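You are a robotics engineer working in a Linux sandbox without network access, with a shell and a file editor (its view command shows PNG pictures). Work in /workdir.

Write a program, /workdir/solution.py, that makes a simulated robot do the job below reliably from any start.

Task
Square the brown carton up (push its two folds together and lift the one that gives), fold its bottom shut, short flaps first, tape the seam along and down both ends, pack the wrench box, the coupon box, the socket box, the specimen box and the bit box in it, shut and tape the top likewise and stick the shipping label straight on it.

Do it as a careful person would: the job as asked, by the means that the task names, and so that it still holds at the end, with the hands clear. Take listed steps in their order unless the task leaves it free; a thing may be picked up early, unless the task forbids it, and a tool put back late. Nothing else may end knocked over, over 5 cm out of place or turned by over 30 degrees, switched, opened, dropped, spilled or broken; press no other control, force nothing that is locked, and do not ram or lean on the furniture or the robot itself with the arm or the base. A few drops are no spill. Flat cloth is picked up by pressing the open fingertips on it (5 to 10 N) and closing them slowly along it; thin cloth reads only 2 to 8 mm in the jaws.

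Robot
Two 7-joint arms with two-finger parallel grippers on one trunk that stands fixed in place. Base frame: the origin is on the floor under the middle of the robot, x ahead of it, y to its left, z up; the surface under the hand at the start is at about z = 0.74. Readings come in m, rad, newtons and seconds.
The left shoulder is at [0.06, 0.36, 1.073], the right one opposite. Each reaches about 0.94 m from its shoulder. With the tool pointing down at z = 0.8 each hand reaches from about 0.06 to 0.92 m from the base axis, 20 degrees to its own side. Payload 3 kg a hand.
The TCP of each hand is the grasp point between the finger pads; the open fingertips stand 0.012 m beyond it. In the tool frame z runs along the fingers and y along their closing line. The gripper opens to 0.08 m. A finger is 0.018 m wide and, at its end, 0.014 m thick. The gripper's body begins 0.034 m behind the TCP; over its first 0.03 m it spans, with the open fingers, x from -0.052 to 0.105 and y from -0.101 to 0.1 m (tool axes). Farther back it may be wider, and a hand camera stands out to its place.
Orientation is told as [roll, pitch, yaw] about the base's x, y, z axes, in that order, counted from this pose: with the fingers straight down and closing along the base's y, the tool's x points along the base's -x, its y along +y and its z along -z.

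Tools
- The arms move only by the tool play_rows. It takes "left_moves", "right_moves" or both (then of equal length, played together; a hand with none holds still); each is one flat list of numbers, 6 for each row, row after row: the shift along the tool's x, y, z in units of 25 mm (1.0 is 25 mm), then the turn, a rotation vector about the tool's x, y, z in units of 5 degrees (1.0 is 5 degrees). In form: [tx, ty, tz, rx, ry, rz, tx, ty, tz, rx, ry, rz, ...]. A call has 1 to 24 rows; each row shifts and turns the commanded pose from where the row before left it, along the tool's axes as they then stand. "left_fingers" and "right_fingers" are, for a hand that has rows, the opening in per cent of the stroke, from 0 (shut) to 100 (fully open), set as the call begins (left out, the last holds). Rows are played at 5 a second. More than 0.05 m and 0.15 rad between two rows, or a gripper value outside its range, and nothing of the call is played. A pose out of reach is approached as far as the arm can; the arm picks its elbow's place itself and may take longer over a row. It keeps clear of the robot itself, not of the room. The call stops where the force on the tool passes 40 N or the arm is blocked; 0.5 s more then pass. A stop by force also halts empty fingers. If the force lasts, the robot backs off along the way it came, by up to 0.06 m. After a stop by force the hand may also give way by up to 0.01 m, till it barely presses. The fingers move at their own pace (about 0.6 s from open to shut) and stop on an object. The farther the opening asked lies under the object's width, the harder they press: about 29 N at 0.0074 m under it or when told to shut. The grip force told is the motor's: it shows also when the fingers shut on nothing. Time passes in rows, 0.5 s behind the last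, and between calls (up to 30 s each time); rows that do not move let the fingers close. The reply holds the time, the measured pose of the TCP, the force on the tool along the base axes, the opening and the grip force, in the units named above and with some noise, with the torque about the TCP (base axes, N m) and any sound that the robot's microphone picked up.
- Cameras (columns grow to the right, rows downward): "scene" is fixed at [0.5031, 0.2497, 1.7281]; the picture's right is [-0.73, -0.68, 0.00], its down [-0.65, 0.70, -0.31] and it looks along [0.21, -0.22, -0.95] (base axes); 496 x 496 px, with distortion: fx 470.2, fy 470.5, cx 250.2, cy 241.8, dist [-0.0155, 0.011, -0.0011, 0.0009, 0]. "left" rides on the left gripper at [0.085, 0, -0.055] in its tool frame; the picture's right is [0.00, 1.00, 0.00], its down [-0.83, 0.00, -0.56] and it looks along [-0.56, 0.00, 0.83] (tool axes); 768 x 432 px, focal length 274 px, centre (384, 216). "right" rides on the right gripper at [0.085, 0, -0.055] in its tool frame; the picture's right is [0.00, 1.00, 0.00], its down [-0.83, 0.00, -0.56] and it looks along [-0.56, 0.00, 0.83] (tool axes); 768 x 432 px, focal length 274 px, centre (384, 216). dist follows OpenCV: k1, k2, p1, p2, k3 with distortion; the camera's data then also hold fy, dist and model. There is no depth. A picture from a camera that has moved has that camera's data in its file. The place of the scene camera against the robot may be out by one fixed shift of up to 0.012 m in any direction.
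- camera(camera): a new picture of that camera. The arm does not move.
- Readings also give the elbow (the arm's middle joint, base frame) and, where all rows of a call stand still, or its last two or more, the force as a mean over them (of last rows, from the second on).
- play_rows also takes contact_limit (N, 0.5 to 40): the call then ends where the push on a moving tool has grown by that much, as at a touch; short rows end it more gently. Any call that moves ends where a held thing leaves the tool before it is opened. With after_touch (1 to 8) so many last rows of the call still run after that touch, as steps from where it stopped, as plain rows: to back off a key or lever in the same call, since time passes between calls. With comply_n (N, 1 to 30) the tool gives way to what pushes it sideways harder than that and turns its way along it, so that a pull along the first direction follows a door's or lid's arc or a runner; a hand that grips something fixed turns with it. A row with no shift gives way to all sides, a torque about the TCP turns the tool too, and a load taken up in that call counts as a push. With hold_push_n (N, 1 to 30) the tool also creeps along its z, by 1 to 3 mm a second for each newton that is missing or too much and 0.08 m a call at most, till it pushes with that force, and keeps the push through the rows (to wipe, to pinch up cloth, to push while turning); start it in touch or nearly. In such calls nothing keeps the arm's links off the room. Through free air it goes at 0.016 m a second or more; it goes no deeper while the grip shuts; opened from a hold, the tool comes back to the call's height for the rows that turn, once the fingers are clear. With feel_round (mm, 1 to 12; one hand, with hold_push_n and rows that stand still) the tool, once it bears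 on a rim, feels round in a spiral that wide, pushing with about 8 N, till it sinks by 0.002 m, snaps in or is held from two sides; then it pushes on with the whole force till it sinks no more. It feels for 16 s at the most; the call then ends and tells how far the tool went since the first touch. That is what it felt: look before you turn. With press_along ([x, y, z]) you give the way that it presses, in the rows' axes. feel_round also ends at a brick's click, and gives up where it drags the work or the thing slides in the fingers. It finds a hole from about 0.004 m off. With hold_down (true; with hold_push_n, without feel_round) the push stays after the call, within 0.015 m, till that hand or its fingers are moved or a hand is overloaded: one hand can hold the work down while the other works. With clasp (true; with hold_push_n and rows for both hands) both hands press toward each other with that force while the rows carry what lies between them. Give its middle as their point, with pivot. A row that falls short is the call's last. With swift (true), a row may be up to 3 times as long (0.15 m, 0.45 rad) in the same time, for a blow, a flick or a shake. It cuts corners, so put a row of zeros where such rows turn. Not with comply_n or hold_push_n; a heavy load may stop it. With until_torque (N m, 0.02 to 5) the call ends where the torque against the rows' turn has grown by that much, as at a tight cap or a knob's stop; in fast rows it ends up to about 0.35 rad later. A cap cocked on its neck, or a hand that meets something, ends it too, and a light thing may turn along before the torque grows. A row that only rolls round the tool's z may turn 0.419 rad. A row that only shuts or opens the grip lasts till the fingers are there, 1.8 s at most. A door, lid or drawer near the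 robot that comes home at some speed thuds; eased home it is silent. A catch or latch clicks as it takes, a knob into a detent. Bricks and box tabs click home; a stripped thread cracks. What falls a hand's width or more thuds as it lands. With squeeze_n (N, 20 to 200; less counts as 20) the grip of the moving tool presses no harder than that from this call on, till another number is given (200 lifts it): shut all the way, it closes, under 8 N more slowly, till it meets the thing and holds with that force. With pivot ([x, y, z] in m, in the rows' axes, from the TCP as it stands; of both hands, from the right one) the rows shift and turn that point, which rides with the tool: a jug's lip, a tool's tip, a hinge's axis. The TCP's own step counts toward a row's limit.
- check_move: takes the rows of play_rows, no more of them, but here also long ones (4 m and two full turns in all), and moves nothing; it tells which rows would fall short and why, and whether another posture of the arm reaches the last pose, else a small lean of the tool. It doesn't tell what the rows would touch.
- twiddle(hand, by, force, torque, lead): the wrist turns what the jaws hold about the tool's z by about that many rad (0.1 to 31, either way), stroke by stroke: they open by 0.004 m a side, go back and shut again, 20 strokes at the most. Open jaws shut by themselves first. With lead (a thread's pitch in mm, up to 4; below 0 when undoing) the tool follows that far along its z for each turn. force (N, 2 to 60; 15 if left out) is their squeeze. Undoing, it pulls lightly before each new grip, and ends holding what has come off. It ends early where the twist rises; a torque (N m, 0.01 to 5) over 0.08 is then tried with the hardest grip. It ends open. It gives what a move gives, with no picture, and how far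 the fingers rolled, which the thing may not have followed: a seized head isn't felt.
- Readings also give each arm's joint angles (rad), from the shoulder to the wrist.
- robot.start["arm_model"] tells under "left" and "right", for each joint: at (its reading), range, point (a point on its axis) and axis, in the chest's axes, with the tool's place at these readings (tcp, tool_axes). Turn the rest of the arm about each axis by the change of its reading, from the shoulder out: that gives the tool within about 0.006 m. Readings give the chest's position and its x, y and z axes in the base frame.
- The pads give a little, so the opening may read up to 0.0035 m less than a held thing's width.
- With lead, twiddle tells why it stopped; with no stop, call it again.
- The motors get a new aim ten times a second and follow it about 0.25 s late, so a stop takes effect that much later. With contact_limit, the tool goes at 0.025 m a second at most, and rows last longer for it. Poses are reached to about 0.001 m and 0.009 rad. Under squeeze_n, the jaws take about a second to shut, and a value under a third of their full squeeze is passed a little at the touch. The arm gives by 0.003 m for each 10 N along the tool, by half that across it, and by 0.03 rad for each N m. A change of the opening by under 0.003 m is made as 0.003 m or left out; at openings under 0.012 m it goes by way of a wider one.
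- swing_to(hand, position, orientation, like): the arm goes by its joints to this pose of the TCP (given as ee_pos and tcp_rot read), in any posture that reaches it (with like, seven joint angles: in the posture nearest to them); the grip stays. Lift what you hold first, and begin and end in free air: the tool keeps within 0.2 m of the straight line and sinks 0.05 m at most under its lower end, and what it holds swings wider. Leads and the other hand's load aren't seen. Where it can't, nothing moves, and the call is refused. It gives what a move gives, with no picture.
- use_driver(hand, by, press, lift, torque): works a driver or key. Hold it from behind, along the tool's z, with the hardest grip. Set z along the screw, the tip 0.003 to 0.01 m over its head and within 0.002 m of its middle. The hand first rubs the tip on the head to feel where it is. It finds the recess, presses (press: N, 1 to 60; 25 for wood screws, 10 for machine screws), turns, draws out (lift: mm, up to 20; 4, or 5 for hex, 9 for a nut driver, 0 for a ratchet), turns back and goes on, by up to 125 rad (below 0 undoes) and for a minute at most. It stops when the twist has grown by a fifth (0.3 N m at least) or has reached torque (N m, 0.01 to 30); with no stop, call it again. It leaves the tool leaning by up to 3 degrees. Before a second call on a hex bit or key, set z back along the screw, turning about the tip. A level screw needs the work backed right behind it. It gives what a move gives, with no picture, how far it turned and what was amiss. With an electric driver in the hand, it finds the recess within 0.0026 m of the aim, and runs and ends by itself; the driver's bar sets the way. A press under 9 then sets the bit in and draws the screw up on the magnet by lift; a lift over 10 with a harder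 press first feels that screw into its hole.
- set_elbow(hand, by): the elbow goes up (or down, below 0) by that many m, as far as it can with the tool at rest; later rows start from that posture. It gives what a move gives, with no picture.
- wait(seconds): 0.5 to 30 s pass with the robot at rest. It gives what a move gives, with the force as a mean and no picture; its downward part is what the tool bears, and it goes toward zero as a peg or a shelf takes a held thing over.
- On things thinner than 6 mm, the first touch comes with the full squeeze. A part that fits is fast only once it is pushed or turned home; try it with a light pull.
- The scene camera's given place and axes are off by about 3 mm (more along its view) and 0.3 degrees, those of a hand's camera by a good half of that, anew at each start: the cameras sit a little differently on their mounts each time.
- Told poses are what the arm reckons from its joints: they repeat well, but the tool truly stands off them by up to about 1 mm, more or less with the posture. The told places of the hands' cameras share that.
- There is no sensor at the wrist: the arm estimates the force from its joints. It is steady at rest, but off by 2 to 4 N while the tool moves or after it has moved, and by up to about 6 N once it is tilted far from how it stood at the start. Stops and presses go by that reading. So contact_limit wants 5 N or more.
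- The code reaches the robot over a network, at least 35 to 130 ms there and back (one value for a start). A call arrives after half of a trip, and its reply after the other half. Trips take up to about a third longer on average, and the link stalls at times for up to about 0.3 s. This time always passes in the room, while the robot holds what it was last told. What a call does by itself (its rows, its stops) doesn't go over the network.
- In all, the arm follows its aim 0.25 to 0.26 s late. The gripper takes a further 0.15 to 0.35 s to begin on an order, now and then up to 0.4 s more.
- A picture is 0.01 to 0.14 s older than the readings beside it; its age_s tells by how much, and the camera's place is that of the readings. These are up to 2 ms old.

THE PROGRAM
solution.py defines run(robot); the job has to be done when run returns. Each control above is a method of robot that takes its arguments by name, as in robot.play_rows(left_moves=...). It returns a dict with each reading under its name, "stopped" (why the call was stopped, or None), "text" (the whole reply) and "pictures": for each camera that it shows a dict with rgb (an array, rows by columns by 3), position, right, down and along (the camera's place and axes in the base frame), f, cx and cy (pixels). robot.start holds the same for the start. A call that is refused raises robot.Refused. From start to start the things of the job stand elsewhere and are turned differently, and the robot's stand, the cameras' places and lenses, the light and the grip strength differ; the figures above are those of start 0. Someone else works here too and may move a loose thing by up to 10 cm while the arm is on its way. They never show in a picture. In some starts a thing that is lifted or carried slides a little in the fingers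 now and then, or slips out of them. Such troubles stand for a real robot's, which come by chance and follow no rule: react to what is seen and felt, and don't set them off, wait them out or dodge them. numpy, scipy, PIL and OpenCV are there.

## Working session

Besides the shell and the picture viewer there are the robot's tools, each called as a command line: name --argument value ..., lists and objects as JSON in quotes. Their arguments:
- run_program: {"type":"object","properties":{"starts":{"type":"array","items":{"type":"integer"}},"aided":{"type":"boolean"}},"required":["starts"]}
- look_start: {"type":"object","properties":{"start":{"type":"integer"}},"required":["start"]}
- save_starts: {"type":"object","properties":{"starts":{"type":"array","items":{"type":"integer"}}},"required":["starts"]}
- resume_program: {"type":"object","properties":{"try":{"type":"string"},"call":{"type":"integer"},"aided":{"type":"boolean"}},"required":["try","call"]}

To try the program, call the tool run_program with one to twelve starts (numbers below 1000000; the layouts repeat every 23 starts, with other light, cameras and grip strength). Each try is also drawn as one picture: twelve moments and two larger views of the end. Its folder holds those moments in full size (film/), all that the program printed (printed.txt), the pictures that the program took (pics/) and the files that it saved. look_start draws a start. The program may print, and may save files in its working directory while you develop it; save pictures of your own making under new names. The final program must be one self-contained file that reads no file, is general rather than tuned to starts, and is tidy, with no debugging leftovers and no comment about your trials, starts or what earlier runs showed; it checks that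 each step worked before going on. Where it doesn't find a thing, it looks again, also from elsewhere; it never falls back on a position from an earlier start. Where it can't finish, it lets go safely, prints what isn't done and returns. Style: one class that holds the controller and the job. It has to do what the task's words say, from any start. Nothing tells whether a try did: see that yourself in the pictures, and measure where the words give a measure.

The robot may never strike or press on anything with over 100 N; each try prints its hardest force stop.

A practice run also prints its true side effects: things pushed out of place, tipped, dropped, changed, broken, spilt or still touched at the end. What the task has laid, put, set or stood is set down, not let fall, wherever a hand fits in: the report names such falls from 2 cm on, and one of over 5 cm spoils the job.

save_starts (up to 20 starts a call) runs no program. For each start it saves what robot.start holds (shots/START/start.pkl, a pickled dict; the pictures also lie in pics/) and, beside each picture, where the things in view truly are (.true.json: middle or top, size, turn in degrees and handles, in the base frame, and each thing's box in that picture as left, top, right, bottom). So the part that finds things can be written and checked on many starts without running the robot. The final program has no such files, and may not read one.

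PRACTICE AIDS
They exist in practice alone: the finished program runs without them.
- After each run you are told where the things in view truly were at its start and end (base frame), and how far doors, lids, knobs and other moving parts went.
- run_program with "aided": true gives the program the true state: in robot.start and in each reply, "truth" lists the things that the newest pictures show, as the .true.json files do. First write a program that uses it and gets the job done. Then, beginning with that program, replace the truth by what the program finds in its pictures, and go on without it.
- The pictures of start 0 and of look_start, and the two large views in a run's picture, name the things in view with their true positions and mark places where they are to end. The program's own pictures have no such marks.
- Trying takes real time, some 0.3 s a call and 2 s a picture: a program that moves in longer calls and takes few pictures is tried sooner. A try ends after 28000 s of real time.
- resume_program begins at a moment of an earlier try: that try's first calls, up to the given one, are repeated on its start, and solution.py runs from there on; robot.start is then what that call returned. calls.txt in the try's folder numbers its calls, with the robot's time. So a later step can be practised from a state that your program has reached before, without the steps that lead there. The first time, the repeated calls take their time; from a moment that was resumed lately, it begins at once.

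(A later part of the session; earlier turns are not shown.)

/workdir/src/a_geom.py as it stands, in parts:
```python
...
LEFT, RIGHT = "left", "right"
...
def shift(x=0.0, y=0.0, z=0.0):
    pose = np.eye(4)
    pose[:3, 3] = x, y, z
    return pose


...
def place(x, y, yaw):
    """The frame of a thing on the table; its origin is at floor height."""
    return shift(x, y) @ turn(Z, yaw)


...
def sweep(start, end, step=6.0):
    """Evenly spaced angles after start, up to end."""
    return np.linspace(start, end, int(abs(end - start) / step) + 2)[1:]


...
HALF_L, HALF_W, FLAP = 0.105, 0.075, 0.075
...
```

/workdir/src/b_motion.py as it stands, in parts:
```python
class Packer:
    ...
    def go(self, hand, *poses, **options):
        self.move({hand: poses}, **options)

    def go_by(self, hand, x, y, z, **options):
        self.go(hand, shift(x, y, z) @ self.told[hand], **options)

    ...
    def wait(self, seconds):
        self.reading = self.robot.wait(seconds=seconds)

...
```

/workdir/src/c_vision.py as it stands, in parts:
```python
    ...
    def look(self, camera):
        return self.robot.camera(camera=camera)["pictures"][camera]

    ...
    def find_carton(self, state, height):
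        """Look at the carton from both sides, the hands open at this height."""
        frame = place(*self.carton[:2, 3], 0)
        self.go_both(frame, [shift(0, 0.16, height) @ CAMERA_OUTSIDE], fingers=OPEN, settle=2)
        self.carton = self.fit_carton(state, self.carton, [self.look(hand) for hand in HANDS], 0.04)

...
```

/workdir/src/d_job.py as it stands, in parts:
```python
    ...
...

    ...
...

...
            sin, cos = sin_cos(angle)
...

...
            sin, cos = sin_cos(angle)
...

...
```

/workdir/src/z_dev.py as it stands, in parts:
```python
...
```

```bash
                  patch(self.gun, HANDLE_ENDS, (HANDLE_Y - 0.012, HANDLE_Y + 0.012), 0.788),
                  patch(self.gun, (-0.06, ROLLER), (-ROLLER, 0.025), ROLL_TOP)]
        if without != "feeder":
            parts.append(patch(self.label, (-0.026, 0.092), (-0.06, 0.06), LABEL_HEIGHT))
        return np.vstack(parts)
EOF
cat > d_job.py <<'EOF'

    # Squaring the carton up

    def at_fold(self, hand, y, z):
        """The pose in which the inner edge of the fingertips is at (y, z) of the flat carton."""
        pose = self.leaning(7) @ shift(FINGER_HALF, 0, -TIP)
        return shift(0, y, z) @ (pose if hand == LEFT else mirror(pose))

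    def squaring_place(self):
        """Where the flat carton leaves the hands room at both folds."""
        things = self.clutter()
        sheet = [((-HALF_TUBE, RIGHT_FOLD, 0), (HALF_TUBE, LEFT_FOLD, 1))]
        hands = (self.at_fold(LEFT, LEFT_FOLD + 0.014, 0.742),
                 self.at_fold(RIGHT, RIGHT_FOLD - 0.014, 0.748))
        room_now = min(room(self.carton, sheet, things), 0.01)

        def cost(frame):
            x, y = frame[:2, 3]
            at_folds = min(self.hand_room(frame @ hand, 0.04, things) for hand in hands)
            on_the_way = min(room(between(self.carton, frame, part), sheet, things)
                             for part in (0.3, 0.6, 1))
            return (np.hypot(x - 0.68, y + 0.02) + 0.001 * abs(yaw_of(frame))
                    + 10 * max(0.015 - at_folds, 0) + 5 * max(room_now - on_the_way, 0))

        best = min((place(x, y, yaw_of(self.carton) * part) for part in (0, 0.5, 1)
                    for x in np.arange(0.62, 0.73, 0.02) for y in np.arange(-0.06, 0.05, 0.02)),
                   key=cost)
        return best if cost(best) < cost(self.carton) - 0.025 else None

    def drag_flat(self, goal):
        grips = {LEFT: shift(0, 0.05, 0.7595) @ CAMERA_BEHIND,
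                 RIGHT: shift(0, -0.2, 0.7615) @ CAMERA_BEHIND}

        def follow(frames, **options):
            self.move({hand: [frame @ grips[hand] for frame in frames] for hand in HANDS}, **options)

        follow([shift(z=0.1) @ self.carton], fingers=OPEN, settle=2)
        self.carton = self.fit_carton("flat", self.carton, [self.look(hand) for hand in HANDS], 0.12)
        follow([shift(z=0.02) @ self.carton], fingers=0.04)
        follow([self.carton], step=0.008, settle=1)
        follow([between(self.carton, goal, part / 4) for part in (1, 2, 3, 4)], step=0.01, settle=2)
        self.spread(0.01, 0.03)
        self.spread(0.07, 0.15)
        self.carton = goal

    def raise_walls(self):
        """Push the folds together, lift the right one and bend the walls past square."""
        def folds(pairs, **options):
            self.move({hand: [self.carton @ self.at_fold(hand, *pair[i]) for pair in pairs]
                       for i, hand in enumerate(HANDS)}, **options)

        def corner(angle, crease, rise):
            sin, cos = sin_cos(angle)
            return crease - 2 * HALF_W * cos, 0.7425 + 2 * HALF_W * sin + rise

        def left_crease(angle):
            """The rising left wall meets the hand's body, which shoves the carton aside."""
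            sin, cos = sin_cos(angle)
            return LEFT_FOLD + min(-BOARD * sin, -0.0337 - (BOARD - 0.0612 * cos) / sin)

        left, right = LEFT_FOLD, RIGHT_FOLD
        folds([((left + 0.012, 0.83), (right - 0.014, 0.83))], fingers=OPEN, settle=2)
        self.carton = self.fit_carton("flat", self.carton, [self.look(hand) for hand in HANDS], 0.12)
        folds([((left + 0.012, 0.79), (right - 0.014, 0.79))], fingers=0.04)
        folds([((left + 0.012, 0.742), (right - 0.014, 0.748))], step=0.015, settle=1)
        folds([((left - 0.002, 0.742), (right + 0.003, 0.748))], step=0.005, settle=2)
        folds([((left - 0.002, 0.742), (right + 0.004, 0.758)),
               ((left - 0.007, 0.742), (right + 0.014, 0.773))], step=0.003, settle=2)
        folds([((left, 0.743), corner(angle, left_crease(angle) - 2 * HALF_L + 0.005, 0))
               for angle in sweep(9, 90, 3)], settle=2)
        self.go(LEFT, *(self.carton @ self.at_fold(LEFT, left + out, z)
                        for out, z in ((0.014, 0.78), (0.11, 0.9))))
        self.carton = self.carton @ shift(0, -0.032)

        def bend(angles, rises):
            poses = [self.at_fold(RIGHT, *corner(angle, 0.001 - HALF_L, np.interp(angle, *rises)))
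                     for angle in angles]
            self.go(RIGHT, *(self.carton @ pose for pose in poses), settle=2)

        bend(sweep(90, 141, 2), ((105, 135), (0, 0.004)))
        self.wait(3)
        bend(sweep(141, 90, 2), ((90, 110), (0.012, 0.005)))
        self.go_by(RIGHT, 0, 0, 0.03, step=0.008)
        self.spread(0.05, 0.08)

    def square_up(self):
        goal = self.squaring_place()
        if goal is not None:
            self.drag_flat(goal)
        self.raise_walls()
        self.find_carton("lying", 1.05)

    # Turning the carton over between both hands

    def turn_over(self, half, grip, lift, angles, tilts, goal):
        """Clasp the walls at grip, turn the carton about y and set it down with the grip at goal."""
        def clasp(frame, out, part):
            angle = angles[0] + (angles[1] - angles[0]) * part
            tilt = np.interp(part, *tilts)
            edge = np.copysign(FINGER_HALF, tilt)
            pose = (turn(Y, angle) @ shift(0, half + out, edge) @ self.leaning(90 - tilt)
                    @ shift(edge, 0, -TIP))
            return frame @ pose, frame @ mirror(pose)

        def follow(steps, **options):
            self.move(dict(zip(HANDS, zip(*(clasp(*step) for step in steps)))), **options)

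        def at_height(frame, z):
            return shift(z=z - frame[2, 3]) @ frame

        squeeze = -0.004
        follow([(at_height(grip, 0.99), 0.06, 0)], fingers=0.05)
        follow([(grip, 0.025, 0), (grip, 0.006, 0)])
        follow([(grip, squeeze, 0)], step=0.003, settle=2)
        follow([(at_height(grip, lift), squeeze, 0)], step=0.02, settle=1)
        parts = np.linspace(0, 1, int(abs(angles[1] - angles[0]) / 6.6) + 1)[1:]
        follow([(at_height(between(grip, goal, part), lift), squeeze, part) for part in parts],
               swing=8.4, settle=2)
        follow([(shift(z=0.01) @ goal, squeeze, 1)], step=0.02, settle=1)
        follow([(shift(z=-0.002) @ goal, squeeze, 1)], step=0.004, settle=2)
        follow([(goal, 0.006, 1)], step=0.005)
        follow([(shift(z=0.02) @ goal, 0.026, 1), (at_height(goal, 1.0), 0.05, 1)])

    def stand_up(self):
        """Stand the carton on its top flaps, its length across the table."""
        goal = place(0.665, -0.06, 0)
        self.turn_over(OUTER_L, self.carton @ shift(0.005, 0, 0.838), 0.915, (-35, 55),
                       ((0, 1), (47, 47)), goal @ shift(0.025, 0, 0.86))
        self.carton = goal
        self.find_carton("standing", 1.1)

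    def turn_upright(self):
        tilts = ((0, 0.22, 0.39, 0.56, 0.72, 0.89, 1), (-40, -30, -20, -10, 10, 35, 47))
        self.find_carton("bottom taped", 1.05)
        self.go_both(self.carton, [shift(-0.03, 0.26, 1.03) @ CAMERA_BEHIND])
        self.turn_over(OUTER_W, self.carton @ shift(z=0.836), 0.91, (180, 0), tilts,
                       WORKPLACE @ shift(z=0.8195))
        self.carton = WORKPLACE
        self.find_carton("upright", 1.05)

    # The bottom

    def fold_bottom_short_flaps(self):
        hand = turn(X, -30) @ CAMERA_BEHIND
        tips = [(0, -OPEN / 2 - offset, TIP) for offset in (0, FINGER_THICK)]
        hinge = np.array([0, HALF_L, BOTTOM_FACE - 2 * BOARD])

        def pose(angle, press, radius=None):
            radius = radius or np.interp(angle, (0, 60, 90, 130), (0.055, 0.045, 0.04, 0.034))
            return self.on_flap(hinge, Y, angle, radius, hand, tips, press)

        self.spread(0.06, 0)
        self.go_both(self.carton, [pose(0, -0.06, 0.14), pose(0, -0.03, 0.1), pose(0, -0.01)],
                     fingers=OPEN)
        self.go_both(self.carton, [pose(angle, 0.002) for angle in sweep(0, 160)])
        self.wait(10)
        self.go_both(self.carton, [pose(angle, -0.001) for angle in sweep(160, 70)])
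        self.spread(0.07, 0.12)
        self.find_carton("short flaps folded", 1.1)

    def turn_lengthwise(self):
        """Carry the carton round by a long flap till its length points away from the robot."""
        pinch = shift(0, -HALF_W - BOARD / 2, 0.97) @ CAMERA_BEHIND
        start = self.carton @ turn(Z, 90)
        self.move({LEFT: [shift(0.65, 0.27, 1.08) @ CAMERA_OUTSIDE],
                   RIGHT: [shift(z=0.08) @ start @ pinch]}, fingers=0.04)
        self.go(RIGHT, start @ pinch)
        self.set_fingers(RIGHT, 0)
        self.go(RIGHT, *(shift(z=0.01) @ between(start, WORKPLACE, part) @ pinch
                         for part in np.linspace(0, 1, 14)))
        self.go(RIGHT, WORKPLACE @ pinch, settle=2)
        self.set_fingers(RIGHT, 0.04)
        self.go_by(RIGHT, 0, 0, 0.08)
        self.go_by(RIGHT, 0, -0.08, 0.04)
        self.carton = WORKPLACE
        self.find_carton("lengthwise", 1.1)

    def fold_bottom_long_flaps(self):
        """Crease the long flaps and leave the left hand holding both down."""
        def pose(angle, press, radius=0.06):
            return self.on_long_flap(BOTTOM_FACE, angle, radius, 40, press)

        self.go_both(self.carton, [pose(0, -0.05, 0.13), pose(0, -0.01)], fingers=OPEN)
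        self.go_both(self.carton, [pose(angle, 0.001 + angle * 2e-5) for angle in sweep(0, 90)])
        self.wait(10)
        self.go_both(self.carton, [pose(angle, -0.002) for angle in sweep(90, 40)])
        self.spread(0.1, 0.08)
        self.find_carton("long flaps folded", 1.08)
        astride = self.carton @ shift(-0.065, 0, BOTTOM_FACE + 0.009) @ turn(Y, -16) @ CAMERA_BEHIND
        self.go_by(RIGHT, 0, -0.14, 0)
        self.go(LEFT, shift(z=0.09) @ astride, fingers=0.05)
        self.go(LEFT, astride, step=0.012, settle=2)

    def shut_bottom(self):
        self.stand_up()
        self.fold_bottom_short_flaps()
        self.turn_lengthwise()
        self.fold_bottom_long_flaps()

    # Taping

    def take_gun(self):
        grip = self.gun @ shift(z=GUN_HEIGHT) @ GUN_GRIP
        self.go(RIGHT, shift(z=0.2) @ grip, fingers=OPEN)
        self.go(RIGHT, shift(-0.02, 0, 0.11) @ grip, settle=2)
        self.gun = self.find_gun([self.look(RIGHT)])
        grip = self.gun @ shift(z=GUN_HEIGHT) @ GUN_GRIP
        self.go(RIGHT, shift(z=0.05) @ grip, fingers=0.06)
        self.go(RIGHT, grip, step=0.02, settle=1)
        self.set_fingers(RIGHT, 0)
        self.go_by(RIGHT, 0, 0, 0.02, step=0.01)
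        self.go_by(RIGHT, 0, 0, 0.18, settle=2)
        self.look(RIGHT)

    def put_gun_back(self):
        grip = self.gun @ shift(z=GUN_HEIGHT) @ GUN_GRIP
        self.go(RIGHT, shift(z=0.2) @ grip, shift(z=0.015) @ grip)
        self.go(RIGHT, shift(z=-0.001) @ grip, step=0.004, settle=2)
        self.set_fingers(RIGHT, 0.06)
        self.go_by(RIGHT, 0, 0, 0.2)

    @staticmethod
    def gun_pose(x, y, z, lean):
        """The hand that holds the gun upright with its roller at this point."""
        return shift(x, y, z) @ turn(Y, lean) @ aim(-Y, -Z) @ GUN_GRIP

    def tape_seam(self, face):
        """Roll tape up the far end, along the seam and down the near end, and tear it off."""
        def roll(points, step=0.006):
            self.go(RIGHT, *(self.carton @ self.gun_pose(x, 0, face + z, lean)
                             for x, z, lean in points), step=step, swing=3, settle=2)

        self.go(RIGHT, self.carton @ shift(0.04, -0.2, face + 0.1) @ mirror(CAMERA_OUTSIDE),
                fingers=OPEN, settle=2)
        self.carton = self.fit_carton(("held", face), self.carton,
                                      [self.look(hand) for hand in HANDS], 0.02)
        self.take_gun()
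        end = OUTER_L + ROLLER
        self.go(RIGHT, self.gun_pose(0.66, -0.3, face + 0.06, 0),
                self.carton @ self.gun_pose(end - 0.03, -0.14, face + 0.05, 0),
                self.carton @ self.gun_pose(end + 0.012, 0, face + 0.04, 0), settle=2)
        self.look(RIGHT)
        self.go(RIGHT, self.carton @ self.gun_pose(end + 0.012, 0, face - 0.06, 0), step=0.025)
        roll([(end - 0.008, -0.06, 0)])
        edge = [(ROLLER - 0.006 + 0.004 * angle / 90, *sin_cos(angle)) for angle in (30, 60, 90)]
        roll([(end - 0.008, -0.005, 0)] + [(OUTER_L + r * cos, r * sin, 0) for r, sin, cos in edge]
             + [(OUTER_L - 0.06, ROLLER - 0.003, 0)])

        hold = self.carton @ self.on_long_flap(face, 90, 0.025, 45, 0.006)
        self.go_by(LEFT, 0, 0, 0.03)
        self.go(LEFT, self.carton @ shift(-0.06, 0.14, face + 0.08) @ turn(Z, 45) @ CAMERA_OUTSIDE)
        self.go(LEFT, shift(0, 0.03, 0.03) @ hold, shift(z=0.01) @ hold, fingers=OPEN)
        self.go(LEFT, hold, step=0.005, settle=1)

        roll([(x, ROLLER - 0.003, lean) for x, lean in ((0, -5), (-0.055, -20), (-OUTER_L, -35))])
        edge = [(ROLLER - 0.002, *sin_cos(angle), -35 - angle / 3) for angle in (30, 60, 90)]
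        roll([(-OUTER_L - r * sin, r * cos - 0.002, lean) for r, sin, cos, lean in edge]
             + [(0.001 - end, -0.012, -65), (0.003 - end, -0.02, -65), (0.003 - end, -0.065, -65)])
        roll([(-end - 0.012 * k, -0.065 + 0.002 * k, -65 + 5 * k) for k in range(1, 10)], 0.012)
        self.go_by(LEFT, 0, 0, 0.02)
        self.go_by(LEFT, 0, 0.1, 0.08)
        self.go_by(RIGHT, 0, -0.2, 0.1)
        self.go(RIGHT, self.gun_pose(0.62, -0.3, 0.95, -10))
        self.put_gun_back()

    # Packing

    def splay_long_flaps(self):
        def pose(angle, radius, tilt, press):
            return self.on_long_flap(TOP_FACE, angle, radius, tilt, press, inside=True)

        self.go_both(self.carton, [pose(0, 0.12, 15, -0.008), pose(0, 0.055, 15, -0.004)],
                     fingers=0.05)
        self.go_both(self.carton, [pose(-angle, 0.055 + angle / 14000, 15 + angle / 9, 0.002)
                                   for angle in sweep(0, 140, 7.5)])
        self.wait(10)
        self.go_both(self.carton, [pose(-angle, 0.045, 25, -0.002) for angle in sweep(140, 70, 10)])
        self.spread(0.03, 0.1)
        self.find_carton("splayed", 1.03)

    def plan_grasp(self, name):
        """The grasp with the most room round the hand, as (room, pose, width, length, lean)."""
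        frame, (length, width, height) = self.boxes[name]
        things = np.vstack([
            self.clutter(without=name),
            patch(self.carton, (-HALF_L, HALF_L), (HALF_W, HALF_W + FLAP), TOP_FACE),
            *(patch(self.carton, (x, x), (-HALF_W, HALF_W), z)
              for x in (-OUTER_L, OUTER_L) for z in np.arange(0.76, 0.92, 0.01))])
        best = None
        for quarter, lean, slack in itertools.product(range(4), range(-30, 31, 5), (0.018, 0.01)):
            across, along = (length, width) if quarter % 2 else (width, length)
            pose = (frame @ shift(z=TABLE + height - 0.012) @ turn(Z, 90 * quarter)
                    @ turn(Y, lean) @ aim(-Z, X) @ shift(z=-TIP))
            camera_side = (yaw_of(frame) + 90 * quarter + 90) % 360 - 90
            if across > 0.064 or not 0 <= camera_side <= 235:
                continue
            if not self.within_reach(LEFT, shift(z=0.05) @ pose) or not self.within_reach(LEFT, pose):
                continue
            if apply(pose, (0.11, 0, -0.046))[2] < TABLE + 0.012:
                continue
            free = self.hand_room(pose, across + slack, things)
            merit = min(free, 0.008) + 0.3 * slack - 0.0001 * abs(lean)
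            if best is None or merit > best[0]:
                best = merit, dict(free=free, pose=pose, width=across, length=along, lean=lean,
                                   opening=across + slack)
        return best and best[1]

    def pack_box(self, name):
        aside = shift(0.67, 0.2, 0.99) @ CAMERA_OUTSIDE
        grasp = self.plan_grasp(name)
        self.go(LEFT, aside, fingers=OPEN)
        self.go(LEFT, shift(z=0.15) @ grasp["pose"], shift(z=0.09) @ grasp["pose"], settle=2)
        self.boxes.update(self.find_boxes([self.look(LEFT)], [name]))
        grasp = self.plan_grasp(name)
        print(name, {k: v for k, v in grasp.items() if k != "pose"}, yaw_of(grasp["pose"]))
        self.go(LEFT, shift(z=0.035) @ grasp["pose"], fingers=grasp["opening"], settle=2)
        self.go(LEFT, grasp["pose"], step=0.01, settle=1)
        self.set_fingers(LEFT, 0)
        self.go_by(LEFT, 0, 0, 0.05, step=0.015)
        self.go_by(LEFT, 0, 0, 0.1)
        self.go(LEFT, aside)
        height = self.boxes.pop(name)[1][2]
        x, side, floor = BOXES[name][1]
        dip = grasp["length"] / 2 * sin_cos(abs(grasp["lean"]))[0]
        z = max(0.807, floor + height + dip + 0.003)
        y = side * (HALF_W - grasp["width"] / 2 - 0.028)
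        facing = aim(-Z, -np.sign(x) * X)
        above = self.carton @ shift(x, y, 0.99) @ facing
        self.go(LEFT, above, settle=2)
        self.look(LEFT)
        self.go(LEFT, self.carton @ shift(x, y, z + 0.02) @ facing)
        self.go(LEFT, self.carton @ shift(x, y, z) @ facing, step=0.005, settle=1)
        self.set_fingers(LEFT, grasp["width"] + 0.008)
        self.go(LEFT, above)

    def pack(self):
        self.splay_long_flaps()
        self.go_by(RIGHT, -0.05, -0.16, 0)
        for name in BOXES:
            self.pack_box(name)
        self.go(LEFT, shift(0.66, 0.12, 1.03) @ CAMERA_OUTSIDE)

    # The top

    def shut_top(self):
        """Fold the short flaps, then the long ones, and leave the left hand holding both down."""
        def short(end, angle, radius, press=0.0):
            tips = [(0, end * (OPEN / 2 + offset), TIP) for offset in (0, FINGER_THICK)]
            hinge = np.array([end * HALF_L, 0.035, TOP_FACE - 2 * BOARD])
            return self.carton @ self.on_flap(hinge, end * X, angle, radius, CAMERA_OUTSIDE, tips, press)

        def right_long(angle, radius, tilt, press=0.0):
            return self.carton @ shift(0.07) @ mirror(self.on_long_flap(TOP_FACE, angle, radius, tilt, press))

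        def left_long(angle, radius, tilt, press=0.0):
            hand = turn(X, -tilt) @ turn(Y, -18) @ CAMERA_BEHIND
            tips = [(x, 0.03, TIP) for x in (-FINGER_HALF, FINGER_HALF)]
            hinge = np.array([-0.07, HALF_W, TOP_FACE - BOARD])
            return self.carton @ self.on_flap(hinge, Y, angle, radius, hand, tips, press)

        self.find_carton("splayed", 1.03)
        steady = self.carton @ mirror(shift(0, 0.083, TOP_FACE - 0.0085) @ self.leaning(25)
                                      @ shift(-FINGER_HALF, 0, -TIP))
        self.move({LEFT: [short(-1, 0, 0.11, -0.01), short(-1, 0, 0.05, -0.01)],
                   RIGHT: [shift(z=0.06) @ steady, shift(z=0.015) @ steady]}, fingers=OPEN)
        self.go(RIGHT, steady, step=0.004, settle=1)
        self.go(LEFT, *(short(-1, angle, np.interp(angle, (0, 90, 122), (0.05, 0.038, 0.046)))
                        for angle in sweep(0, 123)))
        self.wait(10)
        self.go(LEFT, *(short(-1, angle, 0.04) for angle in sweep(120, 60, 10)),
                short(-1, 0, 0.11), short(1, 0, 0.11, -0.01), short(1, 0, 0.06, -0.01))
        self.go(LEFT, *(short(1, angle, 0.06 - 0.002 * angle / 90, 0.002 * angle / 90)
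                        for angle in sweep(0, 90, 5)), step=0.01, settle=1)

        self.go_by(RIGHT, 0, -0.03, 0.04)
        self.go_by(RIGHT, 0, -0.09, 0)
        self.go(RIGHT, right_long(-90, 0.11, 50, -0.03), fingers=0.025)
        self.go(RIGHT, right_long(-105, 0.1, 50), right_long(-105, 0.063, 50), step=0.015)
        self.go(RIGHT, *(right_long(angle, np.interp(angle, (-100, 0, 90), (0.063, 0.055, 0.048)),
                                    np.interp(angle, (-60, 30), (50, 40)), 0.004 * max(angle, 0) / 90)
                         for angle in sweep(-105, 90, 7.5)), settle=1)

        self.go_by(LEFT, 0, 0, 0.04, step=0.015)
        self.go_by(LEFT, 0, 0.16, 0.04)
        self.go(LEFT, left_long(-90, 0.115, 45, -0.05), fingers=0.06)
        self.go(LEFT, left_long(-103, 0.11, 45), left_long(-103, 0.06, 45), step=0.015)
        self.go(LEFT, *(left_long(angle, np.interp(angle, (-100, 0, 90), (0.06, 0.052, 0.045)),
                                  np.interp(angle, (-60, 70), (45, 0)), 0.004 * max(angle, 0) / 90)
                        for angle in sweep(-103, 90, 7.5)), left_long(90, 0.045, 0, 0.007), settle=1)
        self.go_by(RIGHT, 0, -0.01, 0.03)
        self.go_by(RIGHT, 0, -0.12, 0.08)

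    # The label

    def stick_label(self):
        pitch = 54
        sin, cos = sin_cos(pitch)
        pinch = aim(X * cos - Z * sin, -Y) @ shift(z=-TIP)
        self.find_carton("top taped", 1.0)
        self.go_by(LEFT, 0, 0.15, 0)

        def grip():
            return self.label @ shift(LABEL_HINGE, 0, LABEL_HEIGHT) @ pinch @ shift(z=-0.015)

        self.go(RIGHT, shift(-0.05, 0.03, 0.1) @ grip(), fingers=OPEN, settle=2)
        self.label = self.find_label([self.look(RIGHT)])
        print("label room", self.hand_room(grip(), 0.07, self.clutter("feeder")), self.within_reach(RIGHT, grip()))
        self.go(RIGHT, grip() @ shift(z=-0.04), fingers=0.066)
        self.go(RIGHT, grip(), step=0.01, settle=1)
        self.set_fingers(RIGHT, 0)
        self.go_by(RIGHT, 0.008, 0, 0.06, step=0.01)
        self.go_by(RIGHT, -0.04, 0, 0.08, settle=2)
        self.look(RIGHT)

        spot = self.carton @ shift(0, 0.037, TOP_FACE - 0.0015)

        def laying(angle, reach):
            sin, cos = sin_cos(angle)
            return spot @ shift(LABEL_HALF[0] - reach * cos, 0, reach * sin) @ pinch

        first = laying(pitch + 5, 0.082)
        self.go(RIGHT, shift(z=0.05) @ first)
        self.go(RIGHT, shift(z=0.004) @ first, step=0.012)
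        self.go(RIGHT, *(laying(angle, np.interp(angle, (9, 50), (0.077, 0.082)))
                         for angle in sweep(pitch + 5, 9, 10)), step=0.005, settle=2)
        self.go_by(RIGHT, 0.004, 0, 0.004, fingers=0.014, settle=3)
        self.go(RIGHT, spot @ shift(-0.07, 0, 0.025) @ pinch, step=0.004)
        self.go_by(RIGHT, 0, 0, 0.05, settle=2)
        self.look(RIGHT)
        for x in (0.035, 0, -0.035):
            dab = spot @ shift(x, 0, TIP) @ turn(Y, -10) @ CAMERA_BEHIND
            self.go(RIGHT, shift(z=0.02) @ dab, fingers=0.02)
            self.go(RIGHT, shift(z=-0.003) @ dab, step=0.005, settle=3)
            self.go(RIGHT, shift(z=0.02) @ dab)
        self.go_by(RIGHT, 0, -0.1, 0.12)
        self.find_carton("top taped", 1.0)

    def do_job(self):
        self.survey()
        self.square_up()
        self.shut_bottom()
        self.tape_seam(BOTTOM_FACE)
        self.turn_upright()
        self.pack()
        self.shut_top()
        self.tape_seam(TOP_FACE)
        self.stick_label()


def run(robot):
    Packer(robot).do_job()
EOF
cat > z_dev.py <<'EOF'


# ---------------- development wrapper ----------------
import pickle, sys, re, time
def _f(v,n=1): return '['+' '.join(f'{a:.{n}f}' for a in v)+']'
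def _wrap(a,m): return (a+m/2)%m-m/2
class Dev(Packer):
    MODE='truth'   # truth: use truth; assist: vision unless far off; free: vision only
    def __init__(s,robot):
        super().__init__(robot); s.T={}; s.n=0; s.rec=0; s.shots=[]
    def where(s):
        f=sys._getframe(); o=[]
        while f:
            n=f.f_code.co_name
            if n not in('where','play','move','go','go_by','go_both','spread','set_fingers','follow','folds','roll','bend','log','look','note') and 'solution' in f.f_code.co_filename: o.append(f'{n}:{f.f_lineno}')
            f=f.f_back
        return o[0] if o else ''
    def play(s,tracks,fingers,options):
        s.T={}
        try: super().play(tracks,fingers,options)
        finally:
            s.n+=1; r=s.reading
            extra=[l for l in r['text'].split('\n') if not l.startswith(('clock','left_','right_','chest','left joints','right joints','stops so far'))]
            o=[f"{h[0]} e{_f((s.pose(h)[:3,3]-t[-1][:3,3])*1e3)} F{_f(r[h+'_contact_force'],0)} g{s.gap(h)*1e3:.1f} q{_f(r[h+'_joint angles'],1)}" for h,t in tracks.items()]
            s.log(f"{r['clock']:.0f}s",*o,*extra)
            if any('heard' not in l for l in extra): print(s.n,s.where(),*[l[:260] for l in extra])
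    def log(s,*a):
        with open('log.txt','a') as f: print(s.n,s.where(),*a,file=f)
    def wait(s,t): super().wait(t); s.n+=1
    def look(s,camera):
        real=s.robot
        class Tap:
            def camera(_,camera):
                r=real.camera(camera=camera); s.n+=1
                s.T.update({t['name']:t for t in r.get('truth') or []}); s.raw=dict(r['pictures'][camera]); return r
        s.robot=Tap()
        try: v=super().look(camera)
        finally: s.robot=real
        s.raw.update(camera=camera,gap=None if camera=='scene' else s.gap(camera),hand=None if camera=='scene' else s.pose(camera)); s.shots.append((v,s.raw)); s.shots=s.shots[-6:]
        s.log('look',camera,s.flaps()); return v
    def flaps(s):
        return ' '.join(f"{k.replace('brown carton ','').replace(' flap','').replace('bottom','b').replace('top','t').replace('wall','w').replace(' ','.')}:{t['now']:.0f}" for k,t in sorted(s.T.items()) if 'now' in t)
    def save(s,kind,views,**k):
        raws=[]
        for v in views:
            for w,raw in s.shots:
                if w is v: raws.append({**raw,'rgb':cv2.imencode('.png',raw['rgb'])[1]})
        s.rec+=1; pickle.dump(dict(kind=kind,views=raws,T=s.T,**k),open(f'rec_{s.rec:03d}_{kind}.pkl','wb'))
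    def true_carton(s,state,guess):
        T=s.T
        if state=='flat':
            if 'brown carton' in T: t=T['brown carton']; return place(*t['centre'][:2],t['yaw']+90)
            for k,d in (('brown carton back wall',-0.15),('brown carton left wall',0.03)):
                if k in T:
                    t=T[k]; a=_wrap(np.degrees(np.arctan2(t['axis'][1],t['axis'][0])),180); return place(*t['centre'][:2],a)@shift(0,-d)
            return None
        pts=[];ang=[]
        for k,t in T.items():
            if not k.startswith('brown carton') or 'inside' in k: continue
            side='front' if k=='brown carton' else k.split()[2]
            if state=='lying' and 'flap' in k: continue
            pts.append((side,np.array(t['pivot'] if 'flap' in k else t['centre'])[:2]))
            if 'axis' in t and abs(t['axis'][2])<0.3: ang.append(np.degrees(np.arctan2(t['axis'][1],t['axis'][0])))
            if k=='brown carton': ang.append(t['yaw'])
        if not pts or not ang: return None
        g=yaw_of(guess); yaw=g+np.mean([_wrap(a-g,90) for a in ang]); W=turn(Z,yaw)[:2,:2]; c=[]
        for side,p in pts:
            d=0.1068 if side in('left','right') else 0 if state=='lying' else 0.0768
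            opts=[p-W@(np.array(e)*d) for e in((1,0),(-1,0),(0,1),(0,-1))]
            c.append(min(opts,key=lambda o:np.linalg.norm(o-guess[:2,3])))
        return place(*np.mean(c,0),yaw)
    def pick(s,tag,true,get,sym=360):
        if s.MODE=='truth' and true is not None: return true
        t0=time.process_time(); got=get(); dt=time.process_time()-t0
        if true is None: return got
        if got is None: print(s.n,tag,'NOT FOUND'); return true if s.MODE=='assist' else got
        e=(got[:2,3]-true[:2,3])*1e3; a=_wrap(yaw_of(got)-yaw_of(true),sym); s.log(tag,'err',_f(e),f'{a:.1f}d {dt:.1f}s')
        if np.linalg.norm(e)>4 or abs(a)>3:
            print(s.n,tag,'ERR',_f(e),f'{a:.1f}d')
            if s.MODE=='assist': return true
        return got
    def fit_carton(s,state,guess,views,span):
        true=s.true_carton(state,guess); s.save('carton',views,state=state,guess=guess,span=span,true=true)
        if true is not None: s.log('carton',state,_f(true[:2,3],4),f'{yaw_of(true):.1f}','vs guess',_f((true[:2,3]-guess[:2,3])*1e3),f'{yaw_of(true)-yaw_of(guess):.1f}',s.flaps())
        return s.pick(state,true,lambda:Packer.fit_carton(s,state,guess,views,span))
    def find_boxes(s,views,names):
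        s.save('boxes',views,names=list(names))
        return {n:(place(*s.T[n+' box']['centre'][:2],s.T[n+' box']['yaw']),BOXES[n][0]) for n in names if n+' box' in s.T}
    def find_gun(s,views):
        t=s.T.get('red tape gun'); true=t and place(*t['centre'][:2],t['yaw'])@shift(0.1407,-0.0487); s.save('gun',views,true=true); s.log('gun',t)
        return s.pick('gun',true,lambda:Packer.find_gun(s,views))
    def find_label(s,views):
        t=s.T.get('shipping label'); true=t and place(*t['centre'][:2],t['yaw']+90); s.save('label',views,true=true)
        return s.pick('label',true,lambda:Packer.find_label(s,views))
def run(robot):
    Dev(robot).do_job()
EOF
cat > ../build.sh <<'EOF'
#!/bin/bash
# build.sh [truth|assist|free] ; without an argument the clean program
cd /workdir/src; cat a_geom.py b_motion.py c_vision.py d_job.py > ../solution.py
if [ -n "$1" ]; then sed "s/MODE='truth'/MODE='$1'/" z_dev.py >> ../solution.py; fi
if [ -n "$2" ]; then cat $2 >> ../solution.py; fi
python3 -m py_compile ../solution.py
EOF
chmod +x ../build.sh; ../build.sh truth; python3 -c "
import numpy as np
a=np.radians(10); d=np.array([0.891-0.744,-0.4995+0.476]); print(d@[np.cos(a),np.sin(a)],d@[-np.sin(a),np.cos(a)])"
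```

```text
0.14068600751762173 -0.04866926431282567
```

run_program --starts '[9]' --aided true

```text
start 9: the program ran to its end; ended at 608 s after 305 calls; force stops 0; side effects: none; picture: runs/045_start9/film.png
truly, at the start (base frame, m): brown carton middle [0.72, -0.01, 0.742], turned -90.0 degrees; wrench box middle [0.755, 0.295, 0.751], turned 1.0 degrees; brown carton inside top [0.678, -0.01, 0.818], turned -90.0 degrees; coupon box middle [0.71, 0.195, 0.752], turned -92.0 degrees; socket box middle [0.625, 0.195, 0.756], turned -87.0 degrees; specimen box middle [0.79, 0.195, 0.755], turned -86.0 degrees; bit box middle [0.87, 0.195, 0.754], turned -93.0 degrees; shipping label middle [0.893, -0.345, 0.815], turned -90.0 degrees; brown carton back bottom flap middle [0.634, -0.16, 0.751], turned to 0.0 degrees (shut 90.0, open 0.0); brown carton back wall middle [0.72, -0.16, 0.751], turned to 178.0 degrees (shut 90.0, open 0.0); brown carton left bottom flap middle [0.638, 0.02, 0.748], turned to 0.0 degrees (shut 90.0, open 0.0); brown carton front bottom flap middle [0.634, -0.01, 0.742], turned to 0.0 degrees (shut 90.0, open 0.0); brown carton left wall middle [0.72, 0.02, 0.748], turned to 2.0 degrees (shut 90.0, open 0.0); brown carton back top flap middle [0.806, -0.16, 0.751], turned to 0.0 degrees (shut 90.0, open 0.0)
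truly, at the end (base frame, m): brown carton middle [0.687, 0.05, 0.742], turned -91.0 degrees; wrench box middle [0.693, -0.056, 0.764], turned 180.0 degrees; brown carton inside top [0.645, 0.051, 0.818], turned -91.0 degrees; coupon box middle [0.633, 0.014, 0.764], turned -179.0 degrees; socket box middle [0.728, 0.0, 0.769], turned -1.0 degrees; specimen box middle [0.66, -0.05, 0.79], turned -180.0 degrees; bit box middle [0.727, -0.006, 0.799], turned -91.0 degrees; shipping label middle [0.719, 0.04, 0.791], turned 179.0 degrees; brown carton left wall middle [0.688, 0.08, 0.748], turned to 2.0 degrees (shut 90.0, open 0.0); brown carton right wall middle [0.683, -0.13, 0.744], turned to 2.0 degrees (shut 90.0, open 0.0); brown carton back wall middle [0.684, -0.1, 0.751], turned to 178.0 degrees (shut 90.0, open 0.0); brown carton left bottom flap middle [0.606, 0.082, 0.748], turned to 0.3 degrees (shut 90.0, open 0.0); brown carton left top flap middle [0.77, 0.078, 0.748], turned to 0.3 degrees (shut 90.0, open 0.0); brown carton right top flap middle [0.765, -0.132, 0.744], turned to -0.1 degrees (shut 90.0, open 0.0); brown carton right bottom flap middle [0.601, -0.128, 0.744], turned to 0.0 degrees (shut 90.0, open 0.0); brown carton back top flap middle [0.77, -0.102, 0.751], turned to 0.5 degrees (shut 90.0, open 0.0)
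truly, parts that move: brown carton back bottom flap turns from 90 (shut) to 0 (open) degrees: 0 at the start, 0 to 1.2 on the way, 0.4 at the end; brown carton back wall turns from 90 (shut) to 0 (open) degrees: 178 at the start, 89.9 to 178 on the way, 178 at the end; brown carton left bottom flap turns from 90 (shut) to 0 (open) degrees: 0 at the start, 0 to 0.3 on the way, 0.3 at the end; brown carton front bottom flap turns from 90 (shut) to 0 (open) degrees: 0 at the start, 0 to 0.1 on the way, 0.1 at the end; brown carton left wall turns from 90 (shut) to 0 (open) degrees: 2 at the start, 2 to 90.1 on the way, 2 at the end; brown carton back top flap turns from 90 (shut) to 0 (open) degrees: 0 at the start, 0 to 0.5 on the way, 0.5 at the end; brown carton left top flap turns from 90 (shut) to 0 (open) degrees: 0 at the start, 0 to 0.3 on the way, 0.3 at the end; brown carton front top flap turns from 90 (shut) to 0 (open) degrees: 0 at the start, 0 to 0.1 on the way, 0 at the end
wrench {'free': np.float64(0.013899164175593212), 'width': 0.036, 'length': 0.15, 'lean': 0, 'opening': 0.05399999999999999} 1.0
coupon {'free': np.float64(0.008348568529970124), 'width': 0.04, 'length': 0.09, 'lean': 0, 'opening': 0.05} 89.0
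socket {'free': np.float64(0.01286769550681861), 'width': 0.052, 'length': 0.08, 'lean': 0, 'opening': 0.06999999999999999} 92.0
specimen {'free': np.float64(0.010481532252392374), 'width': 0.04, 'length': 0.072, 'lean': 0, 'opening': 0.057999999999999996} 93.99999999999999
bit {'free': np.float64(0.025738199090724917), 'width': 0.06, 'length': 0.045, 'lean': 15, 'opening': 0.078} 177.0
label room 0.036558736273592365 True
```

```bash
cd /workdir; head -34 runs/045_start9/log.txt | cut -c1-250; cat runs/009_start9/printed.txt | head -8 | cut -c1-220;  cat runs/011_start9/printed.txt | head -8 | cut -c1-220; tail -3 runs/008_start9/calls.txt; head -40 runs/009_start9/calls.txt | tail -18 | tr '\n' ';'; cat runs/008_start9/printed.txt | cut -c1-200
```

```text
1 survey:294 2s l e[0.8 -0.3 0.0] F[1 2 0] g79.9 q[0.1 -0.1 0.1 2.3 -0.0 0.7 0.3] r e[-0.4 -0.1 0.3] F[1 0 1] g79.9 q[0.1 -0.1 0.1 2.3 -0.0 0.7 0.3]
2 survey:295 look left back.b:0 back.t:0 back.w:178 front.b:0 left.b:0 left.t:0 left.w:2
3 survey:295 look right back.b:0 back.t:0 back.w:178 front.b:0 left.b:0 left.t:0 left.w:2
4 survey:295 look scene back.b:0 back.t:0 back.w:178 front.b:0 left.b:0 left.t:0 left.w:2
4 fit_carton:848 carton flat [0.7200 -0.0100] 0.0 vs guess [0.0 0.0] 0.0 back.b:0 back.t:0 back.w:178 front.b:0 left.b:0 left.t:0 left.w:2
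4 find_gun:854 gun {'name': 'red tape gun', 'centre': [0.744, -0.476, 0.769], 'size': [0.307, 0.125, 0.058], 'yaw': 10.0, 'tilt': 0, 'foot_top_z': [0.74, 0.798], 'handles': [[0.655, -0.509, 0.769]]}
5 drag_flat:350 5s l e[0.1 -0.4 -0.4] F[1 1 -0] g79.9 q[0.3 0.8 0.2 1.4 -0.2 0.9 0.5] r e[-0.1 -0.3 0.3] F[-1 0 1] g79.9 q[0.1 0.6 0.1 1.7 -0.1 0.8 0.3]
6 drag_flat:351 look left back.b:0 back.t:0 back.w:178 front.b:0 front.t:0 left.b:0 left.t:0 left.w:2
7 drag_flat:351 look right back.b:0 back.t:0 back.w:178 front.b:0 front.t:0 left.b:0 left.t:0 left.w:2
7 fit_carton:848 carton flat [0.7200 -0.0100] 0.0 vs guess [0.0 0.0] 0.0 back.b:0 back.t:0 back.w:178 front.b:0 front.t:0 left.b:0 left.t:0 left.w:2
8 drag_flat:352 7s l e[0.9 0.2 -0.4] F[0 2 -0] g40.0 q[0.3 1.0 0.1 1.3 -0.2 0.8 0.5] r e[0.1 0.1 0.1] F[-1 0 1] g40.0 q[0.1 0.8 0.1 1.7 -0.1 0.7 0.3]
9 drag_flat:353 8s l e[0.8 0.1 2.9] F[-2 2 7] g40.0 q[0.3 1.0 0.1 1.3 -0.2 0.8 0.5] r e[0.4 -0.1 4.1] F[-2 1 8] g40.0 q[0.1 0.8 0.1 1.7 -0.1 0.7 0.3]
10 drag_flat:354 11s l e[1.9 -0.0 2.9] F[4 2 4] g40.0 q[0.4 0.9 0.1 1.5 -0.2 0.7 0.6] r e[2.3 -0.4 4.2] F[2 0 8] g40.0 q[0.1 0.7 0.1 1.8 -0.1 0.6 0.3]
11 drag_flat:355 12s l e[0.1 0.3 -0.2] F[-0 1 -0] g40.0 q[0.3 0.8 0.1 1.6 -0.2 0.7 0.6] r e[0.5 -0.7 -0.1] F[1 0 3] g40.0 q[0.1 0.7 0.1 1.9 -0.1 0.6 0.3]
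12 drag_flat:356 13s l e[0.0 0.1 -0.9] F[0 1 -2] g40.0 q[0.2 0.5 0.2 1.7 -0.1 0.9 0.4] r e[0.5 -0.5 -0.2] F[0 -0 -1] g40.0 q[0.0 0.4 0.1 1.9 -0.0 0.9 0.1]
13 raise_walls:375 17s l e[0.7 0.3 -0.6] F[1 1 1] g79.9 q[-0.1 0.7 0.5 1.8 -0.3 0.7 -1.1] r e[0.3 -0.6 0.4] F[1 1 2] g79.9 q[-0.3 0.6 0.4 1.9 -0.1 0.7 -1.4]
14 raise_walls:376 look left back.b:0 back.t:0 back.w:178 front.b:0 front.t:0 left.b:0 left.t:0 left.w:2
15 raise_walls:376 look right back.b:0 back.t:0 back.w:178 front.b:0 front.t:0 left.b:0 left.t:0 left.w:2 right.b:-0 right.t:0 right.w:2
15 fit_carton:848 carton flat [0.6810 -0.0200] 0.0 vs guess [1.0 -0.0] 0.0 back.b:0 back.t:0 back.w:178 front.b:0 front.t:0 left.b:0 left.t:0 left.w:2 right.b:-0 right.t:0 right.w:2
16 raise_walls:377 18s l e[0.0 0.0 -0.7] F[0 1 2] g40.0 q[-0.0 0.8 0.4 1.7 -0.3 0.6 -1.0] r e[-0.2 -0.2 0.4] F[1 -1 3] g40.0 q[-0.3 0.7 0.4 1.9 -0.2 0.6 -1.4]
17 raise_walls:378 20s l e[0.6 0.1 0.8] F[1 2 3] g40.0 q[0.0 0.9 0.4 1.7 -0.3 0.6 -1.0] r e[-0.5 -0.3 0.8] F[0 1 0] g40.0 q[-0.2 0.8 0.3 1.9 -0.2 0.5 -1.4]
18 raise_walls:379 22s l e[0.8 1.7 0.8] F[1 7 1] g40.0 q[0.0 0.9 0.4 1.7 -0.3 0.6 -1.0] r e[0.3 -2.9 0.4] F[-0 -2 1] g40.0 q[-0.2 0.8 0.3 1.9 -0.2 0.5 -1.4]
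19 raise_walls:380 25s l e[1.9 7.7 0.9] F[-1 18 3] g40.0 q[0.0 0.9 0.4 1.7 -0.3 0.6 -1.0] r e[0.9 -9.4 1.6] F[0 -17 3] g40.0 q[-0.2 0.7 0.3 1.9 -0.2 0.6 -1.4]
20 raise_walls:382 30s l e[2.4 5.6 3.7] F[-2 14 8] g40.0 q[-0.0 0.9 0.4 1.7 -0.3 0.6 -1.0] r e[0.4 -4.7 1.5] F[2 -11 1] g40.0 q[-0.1 0.5 0.4 1.9 -0.1 0.8 -1.2]
21 raise_walls:382 32s l e[1.3 3.2 1.7] F[0 11 5] g40.0 q[0.0 0.9 0.4 1.7 -0.3 0.6 -1.0] r e[0.4 -1.6 2.0] F[-1 -5 5] g40.0 q[-0.1 0.5 0.4 1.8 -0.1 0.8 -1.2]
22 raise_walls:384 34s l e[0.1 0.3 -0.4] F[-0 0 -1] g40.0 q[-0.3 0.5 0.6 1.9 -0.2 0.8 -1.2]
23 raise_walls:393 39s r e[0.6 0.1 0.6] F[-1 1 0] g40.0 q[0.1 0.7 0.4 1.7 -0.2 0.8 -1.0]
24 raise_walls:393 41s r e[-0.1 -0.5 0.2] F[1 -0 3] g40.0 q[0.1 0.7 0.4 1.7 -0.2 0.8 -1.0]
26 raise_walls:395 50s r e[0.3 0.3 0.9] F[-1 -2 1] g40.0 q[-0.1 0.5 0.4 1.8 -0.1 0.8 -1.2]
27 raise_walls:395 51s r e[0.4 0.1 0.7] F[1 -1 0] g40.0 q[-0.1 0.5 0.4 1.8 -0.1 0.8 -1.2]
28 raise_walls:396 52s r e[0.3 -0.3 0.2] F[2 2 2] g40.0 q[-0.1 0.5 0.5 1.8 -0.1 0.9 -1.2]
29 raise_walls:397 54s l e[-0.1 0.0 -0.3] F[-0 1 -1] g40.0 q[-0.4 0.4 0.6 1.9 -0.1 0.9 -1.4] r e[0.0 -0.2 0.7] F[4 1 2] g40.0 q[-0.2 0.3 0.5 1.8 -0.0 1.0 -1.3]
30 find_carton:289 56s l e[0.6 0.5 -0.7] F[1 1 1] g79.9 q[-0.1 0.5 0.6 1.6 -0.3 1.2 -1.0] r e[0.1 0.1 0.6] F[2 -1 2] g79.9 q[-0.2 0.3 0.4 1.7 -0.1 1.1 -1.2]
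31 find_carton:290 look left back.b:0 back.t:0 back.w:144 left.b:0 left.t:0 left.w:36 right.b:-0 right.w:36
4 TRUE  back b:0 back t:0 back wall:90 left b:0 left t:0 left wall:90 right b:-0 right t:-0 right wall:90 carton [0.72, -0.043, 0.742] y-90.0 t0
[-0.9 -1.8  5.6]
6 TRUE top 105 back b:0 back t:0 back wall:73 front t:0 left b:0 left t:0 left wall:107 right b:-0 right t:-0 right wall:107 carton [0.72, -0.042, 0.742] y-90.0 t0
[ 0.8 -0.5  6.9]
8 TRUE back back b:0 back t:0 back wall:120 front t:0 left b:0 left t:0 left wall:60 right b:-0 right t:-0 right wall:60 carton [0.718, -0.028, 0.742] y-90.0 t0
11 TRUE top 112 back b:0 back t:0 back wall:132 left t:0 left wall:48 right b:-0 right t:-0 right wall:48 carton [0.718, -0.021, 0.742] y-90.0 t0 carton inside [0.676, -0.021, 0.818] y-90.0 tNone
[ 1.2 -0.2  2.4]
14 TRUE back back b:0 back t:0 back wall:132 left t:0 left wall:48 right b:-0 right t:-0 right wall:48 carton [0.718, -0.021, 0.742] y-90.0 t0 carton inside [0.676, -0.021, 0.818] y-90.0 tNone
2 TRUE  back b:0 back t:0 back wall:58 front t:0 left b:0 left t:0 left wall:122 right b:-0 right t:-0 right wall:122
[1.9 2.3 6.6]
4 TRUE  back b:0 back t:0 back wall:45 front b:0 front t:0 left wall:135 right b:-0 right t:-0 right wall:135 carton inside [0.678, -0.043, 0.818] y-90.0 tNone
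[ 1.3 -2.7 10.4]
6 TRUE  back b:0 back t:0 back wall:45 front b:0 front t:0 left wall:135 right b:-0 right t:-0 right wall:135 carton inside [0.681, -0.033, 0.818] y-90.0 tNone
[ -3.9 -11.7  34. ]
8 TRUE  back b:0 back t:0 back wall:68 left b:0 left t:0 left wall:112 right b:-0 right t:-0 right wall:112
[-0.5  0.3  3.4]
29 31.6 s camera
30 42.2 s wait
31 42.3 s camera
23 25.7 s play_rows;24 25.8 s camera;25 25.9 s camera;26 26.7 s play_rows;27 27.8 s play_rows;28 30.0 s play_rows;29 30.1 s camera;30 32.5 s play_rows;31 32.5 s camera;32 37.5 s play_rows;33 37.6 s camera;34 43.0 s play_rows;35 43.8 s play_rows;36 43.9 s camera;37 49.3 s play_rows;38 50.1 s play_rows;39 50.2 s camera;40 55.6 s play_rows;1  l e[0.1 3.3 -0.4] 0.3d F[0.5 8.8 2.4] g40.0 r e[0.2 -2.2 0.6] 0.3d F[0.7 -4.8 2.2] g40.0
2 TRUE  back t:0 back wall:152 left b:0 left t:0 left wall:28 right b:-0 right t:-0 right wall:28 carton [0.72, -0.007, 0.743] y-90.0 t1 carton inside [0.678, -0.006, 0.82] y-90.0 tNone
3  l e[0.0 2.5 -0.4] 0.3d F[0.5 7.7 2.3] g40.0 r e[0.2 -1.5 1.4] 0.2d F[0.6 -3.9 4.4] g40.0
4 TRUE  back t:0 back wall:130 left b:0 left t:0 left wall:50 right b:-0 right t:-0 right wall:50 carton [0.72, -0.008, 0.742] y-90.0 t0 carton inside [0.678, -0.009, 0.819] y-90.0 tNone
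5  l e[1.5 5.1 1.5] 1.1d F[-0.2 10.6 4.2] g40.0 r e[0.3 -4.1 1.0] 0.5d F[0.2 -8.0 3.8] g40.0
6 TRUE  back t:0 back wall:117 left b:0 left t:0 left wall:63 right b:-0 right t:-0 right wall:63 carton [0.721, -0.012, 0.744] y-90.0 t1 carton inside [0.679, -0.01, 0.821] y-90.0 tNone
7  l e[1.3 4.1 1.7] 1.1d F[1.0 9.8 5.1] g40.0 r e[0.2 -2.0 2.2] 0.4d F[0.0 -4.6 5.9] g40.0
8 TRUE  back t:0 back wall:91 left b:0 left t:0 left wall:89 right b:-0 right t:-0 right wall:89 carton [0.721, -0.042, 0.742] y-90.0 t0 carton inside [0.679, -0.042, 0.818] y-90.0 tNone
9 TRUE  back b:0 back t:0 back wall:91 left b:0 left t:0 left wall:89 right b:-0 right t:-0 right wall:89 carton [0.721, -0.042, 0.742] y-90.0 t0
10  r e[0.1 -0.2 0.1] 0.2d F[0.3 -2.2 0.3] g40.0
11 TRUE  back b:0 back t:0 back wall:102 left b:0 left t:0 left wall:78 right b:-0 right t:-0 right wall:78 carton [0.72, -0.039, 0.747] y-90.0 t3
12  r e[0.0 1.1 -0.4] 0.3d F[-0.9 1.1 1.4] g40.0
13 TRUE  back b:0 back t:0 back wall:147 front t:0 left b:0 left t:0 left wall:33 right wall:33 carton [0.72, -0.02, 0.742] y-90.0 t0 carton inside [0.678, -0.02, 0.818] y-90.0 tNone
15 TRUE  back b:0 back t:0 back wall:147 front t:0 left b:0 left t:0 left wall:33 right wall:33 carton [0.72, -0.02, 0.742] y-90.0 t0 carton inside [0.678, -0.02, 0.818] y-90.0 tNone
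```

```bash
cd /workdir/src; python3 - <<'EOF'
import re
s=open('d_job.py').read()
old=s[s.index("        folds([((left, 0.743), corner(angle"):s.index("        self.go_by(RIGHT, 0, 0, 0.03, step=0.008)")]
new='''        folds([((left, 0.743), corner(angle, left_crease(angle) - 2 * HALF_L + 0.005,
                                      np.interp(angle, (65, 88), (0, -0.003))))
               for angle in sweep(9, 95, 3)], settle=1)
        self.look("scene")
        self.go(LEFT, self.carton @ self.at_fold(LEFT, left + 0.014, 0.755), step=0.005)
        self.go(LEFT, self.carton @ self.at_fold(LEFT, left + 0.11, 0.9))
        self.look("scene")
        self.carton = self.carton @ shift(0, left_crease(95) + 0.004 - left)

        def bend(angles, rises):
            poses = [self.at_fold(RIGHT, *corner(angle, 0.001 - HALF_L, np.interp(angle, *rises)))
                     for angle in angles]
            self.go(RIGHT, *(self.carton @ pose for pose in poses), settle=2)
            self.look("scene")

        for a in (95, 105, 115, 125):
            bend(sweep(a, a + 10, 2), ((95, 135), (-0.003, 0.001)))
        self.wait(3)
        bend(sweep(135, 90, 2), ((90, 110, 135), (0.012, 0.005, 0.003)))
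'''
open('d_job.py','w').write(s.replace(old,new))
EOF
cat > /tmp/r.py <<'EOF'
def run(robot):
    s=Dev(robot); s.carton=place(0.681,-0.02,0)
    s.raise_walls(); s.find_carton("lying",1.05)
EOF
cd ..; ./build.sh truth /tmp/r.py
```

```text
(no output)
```

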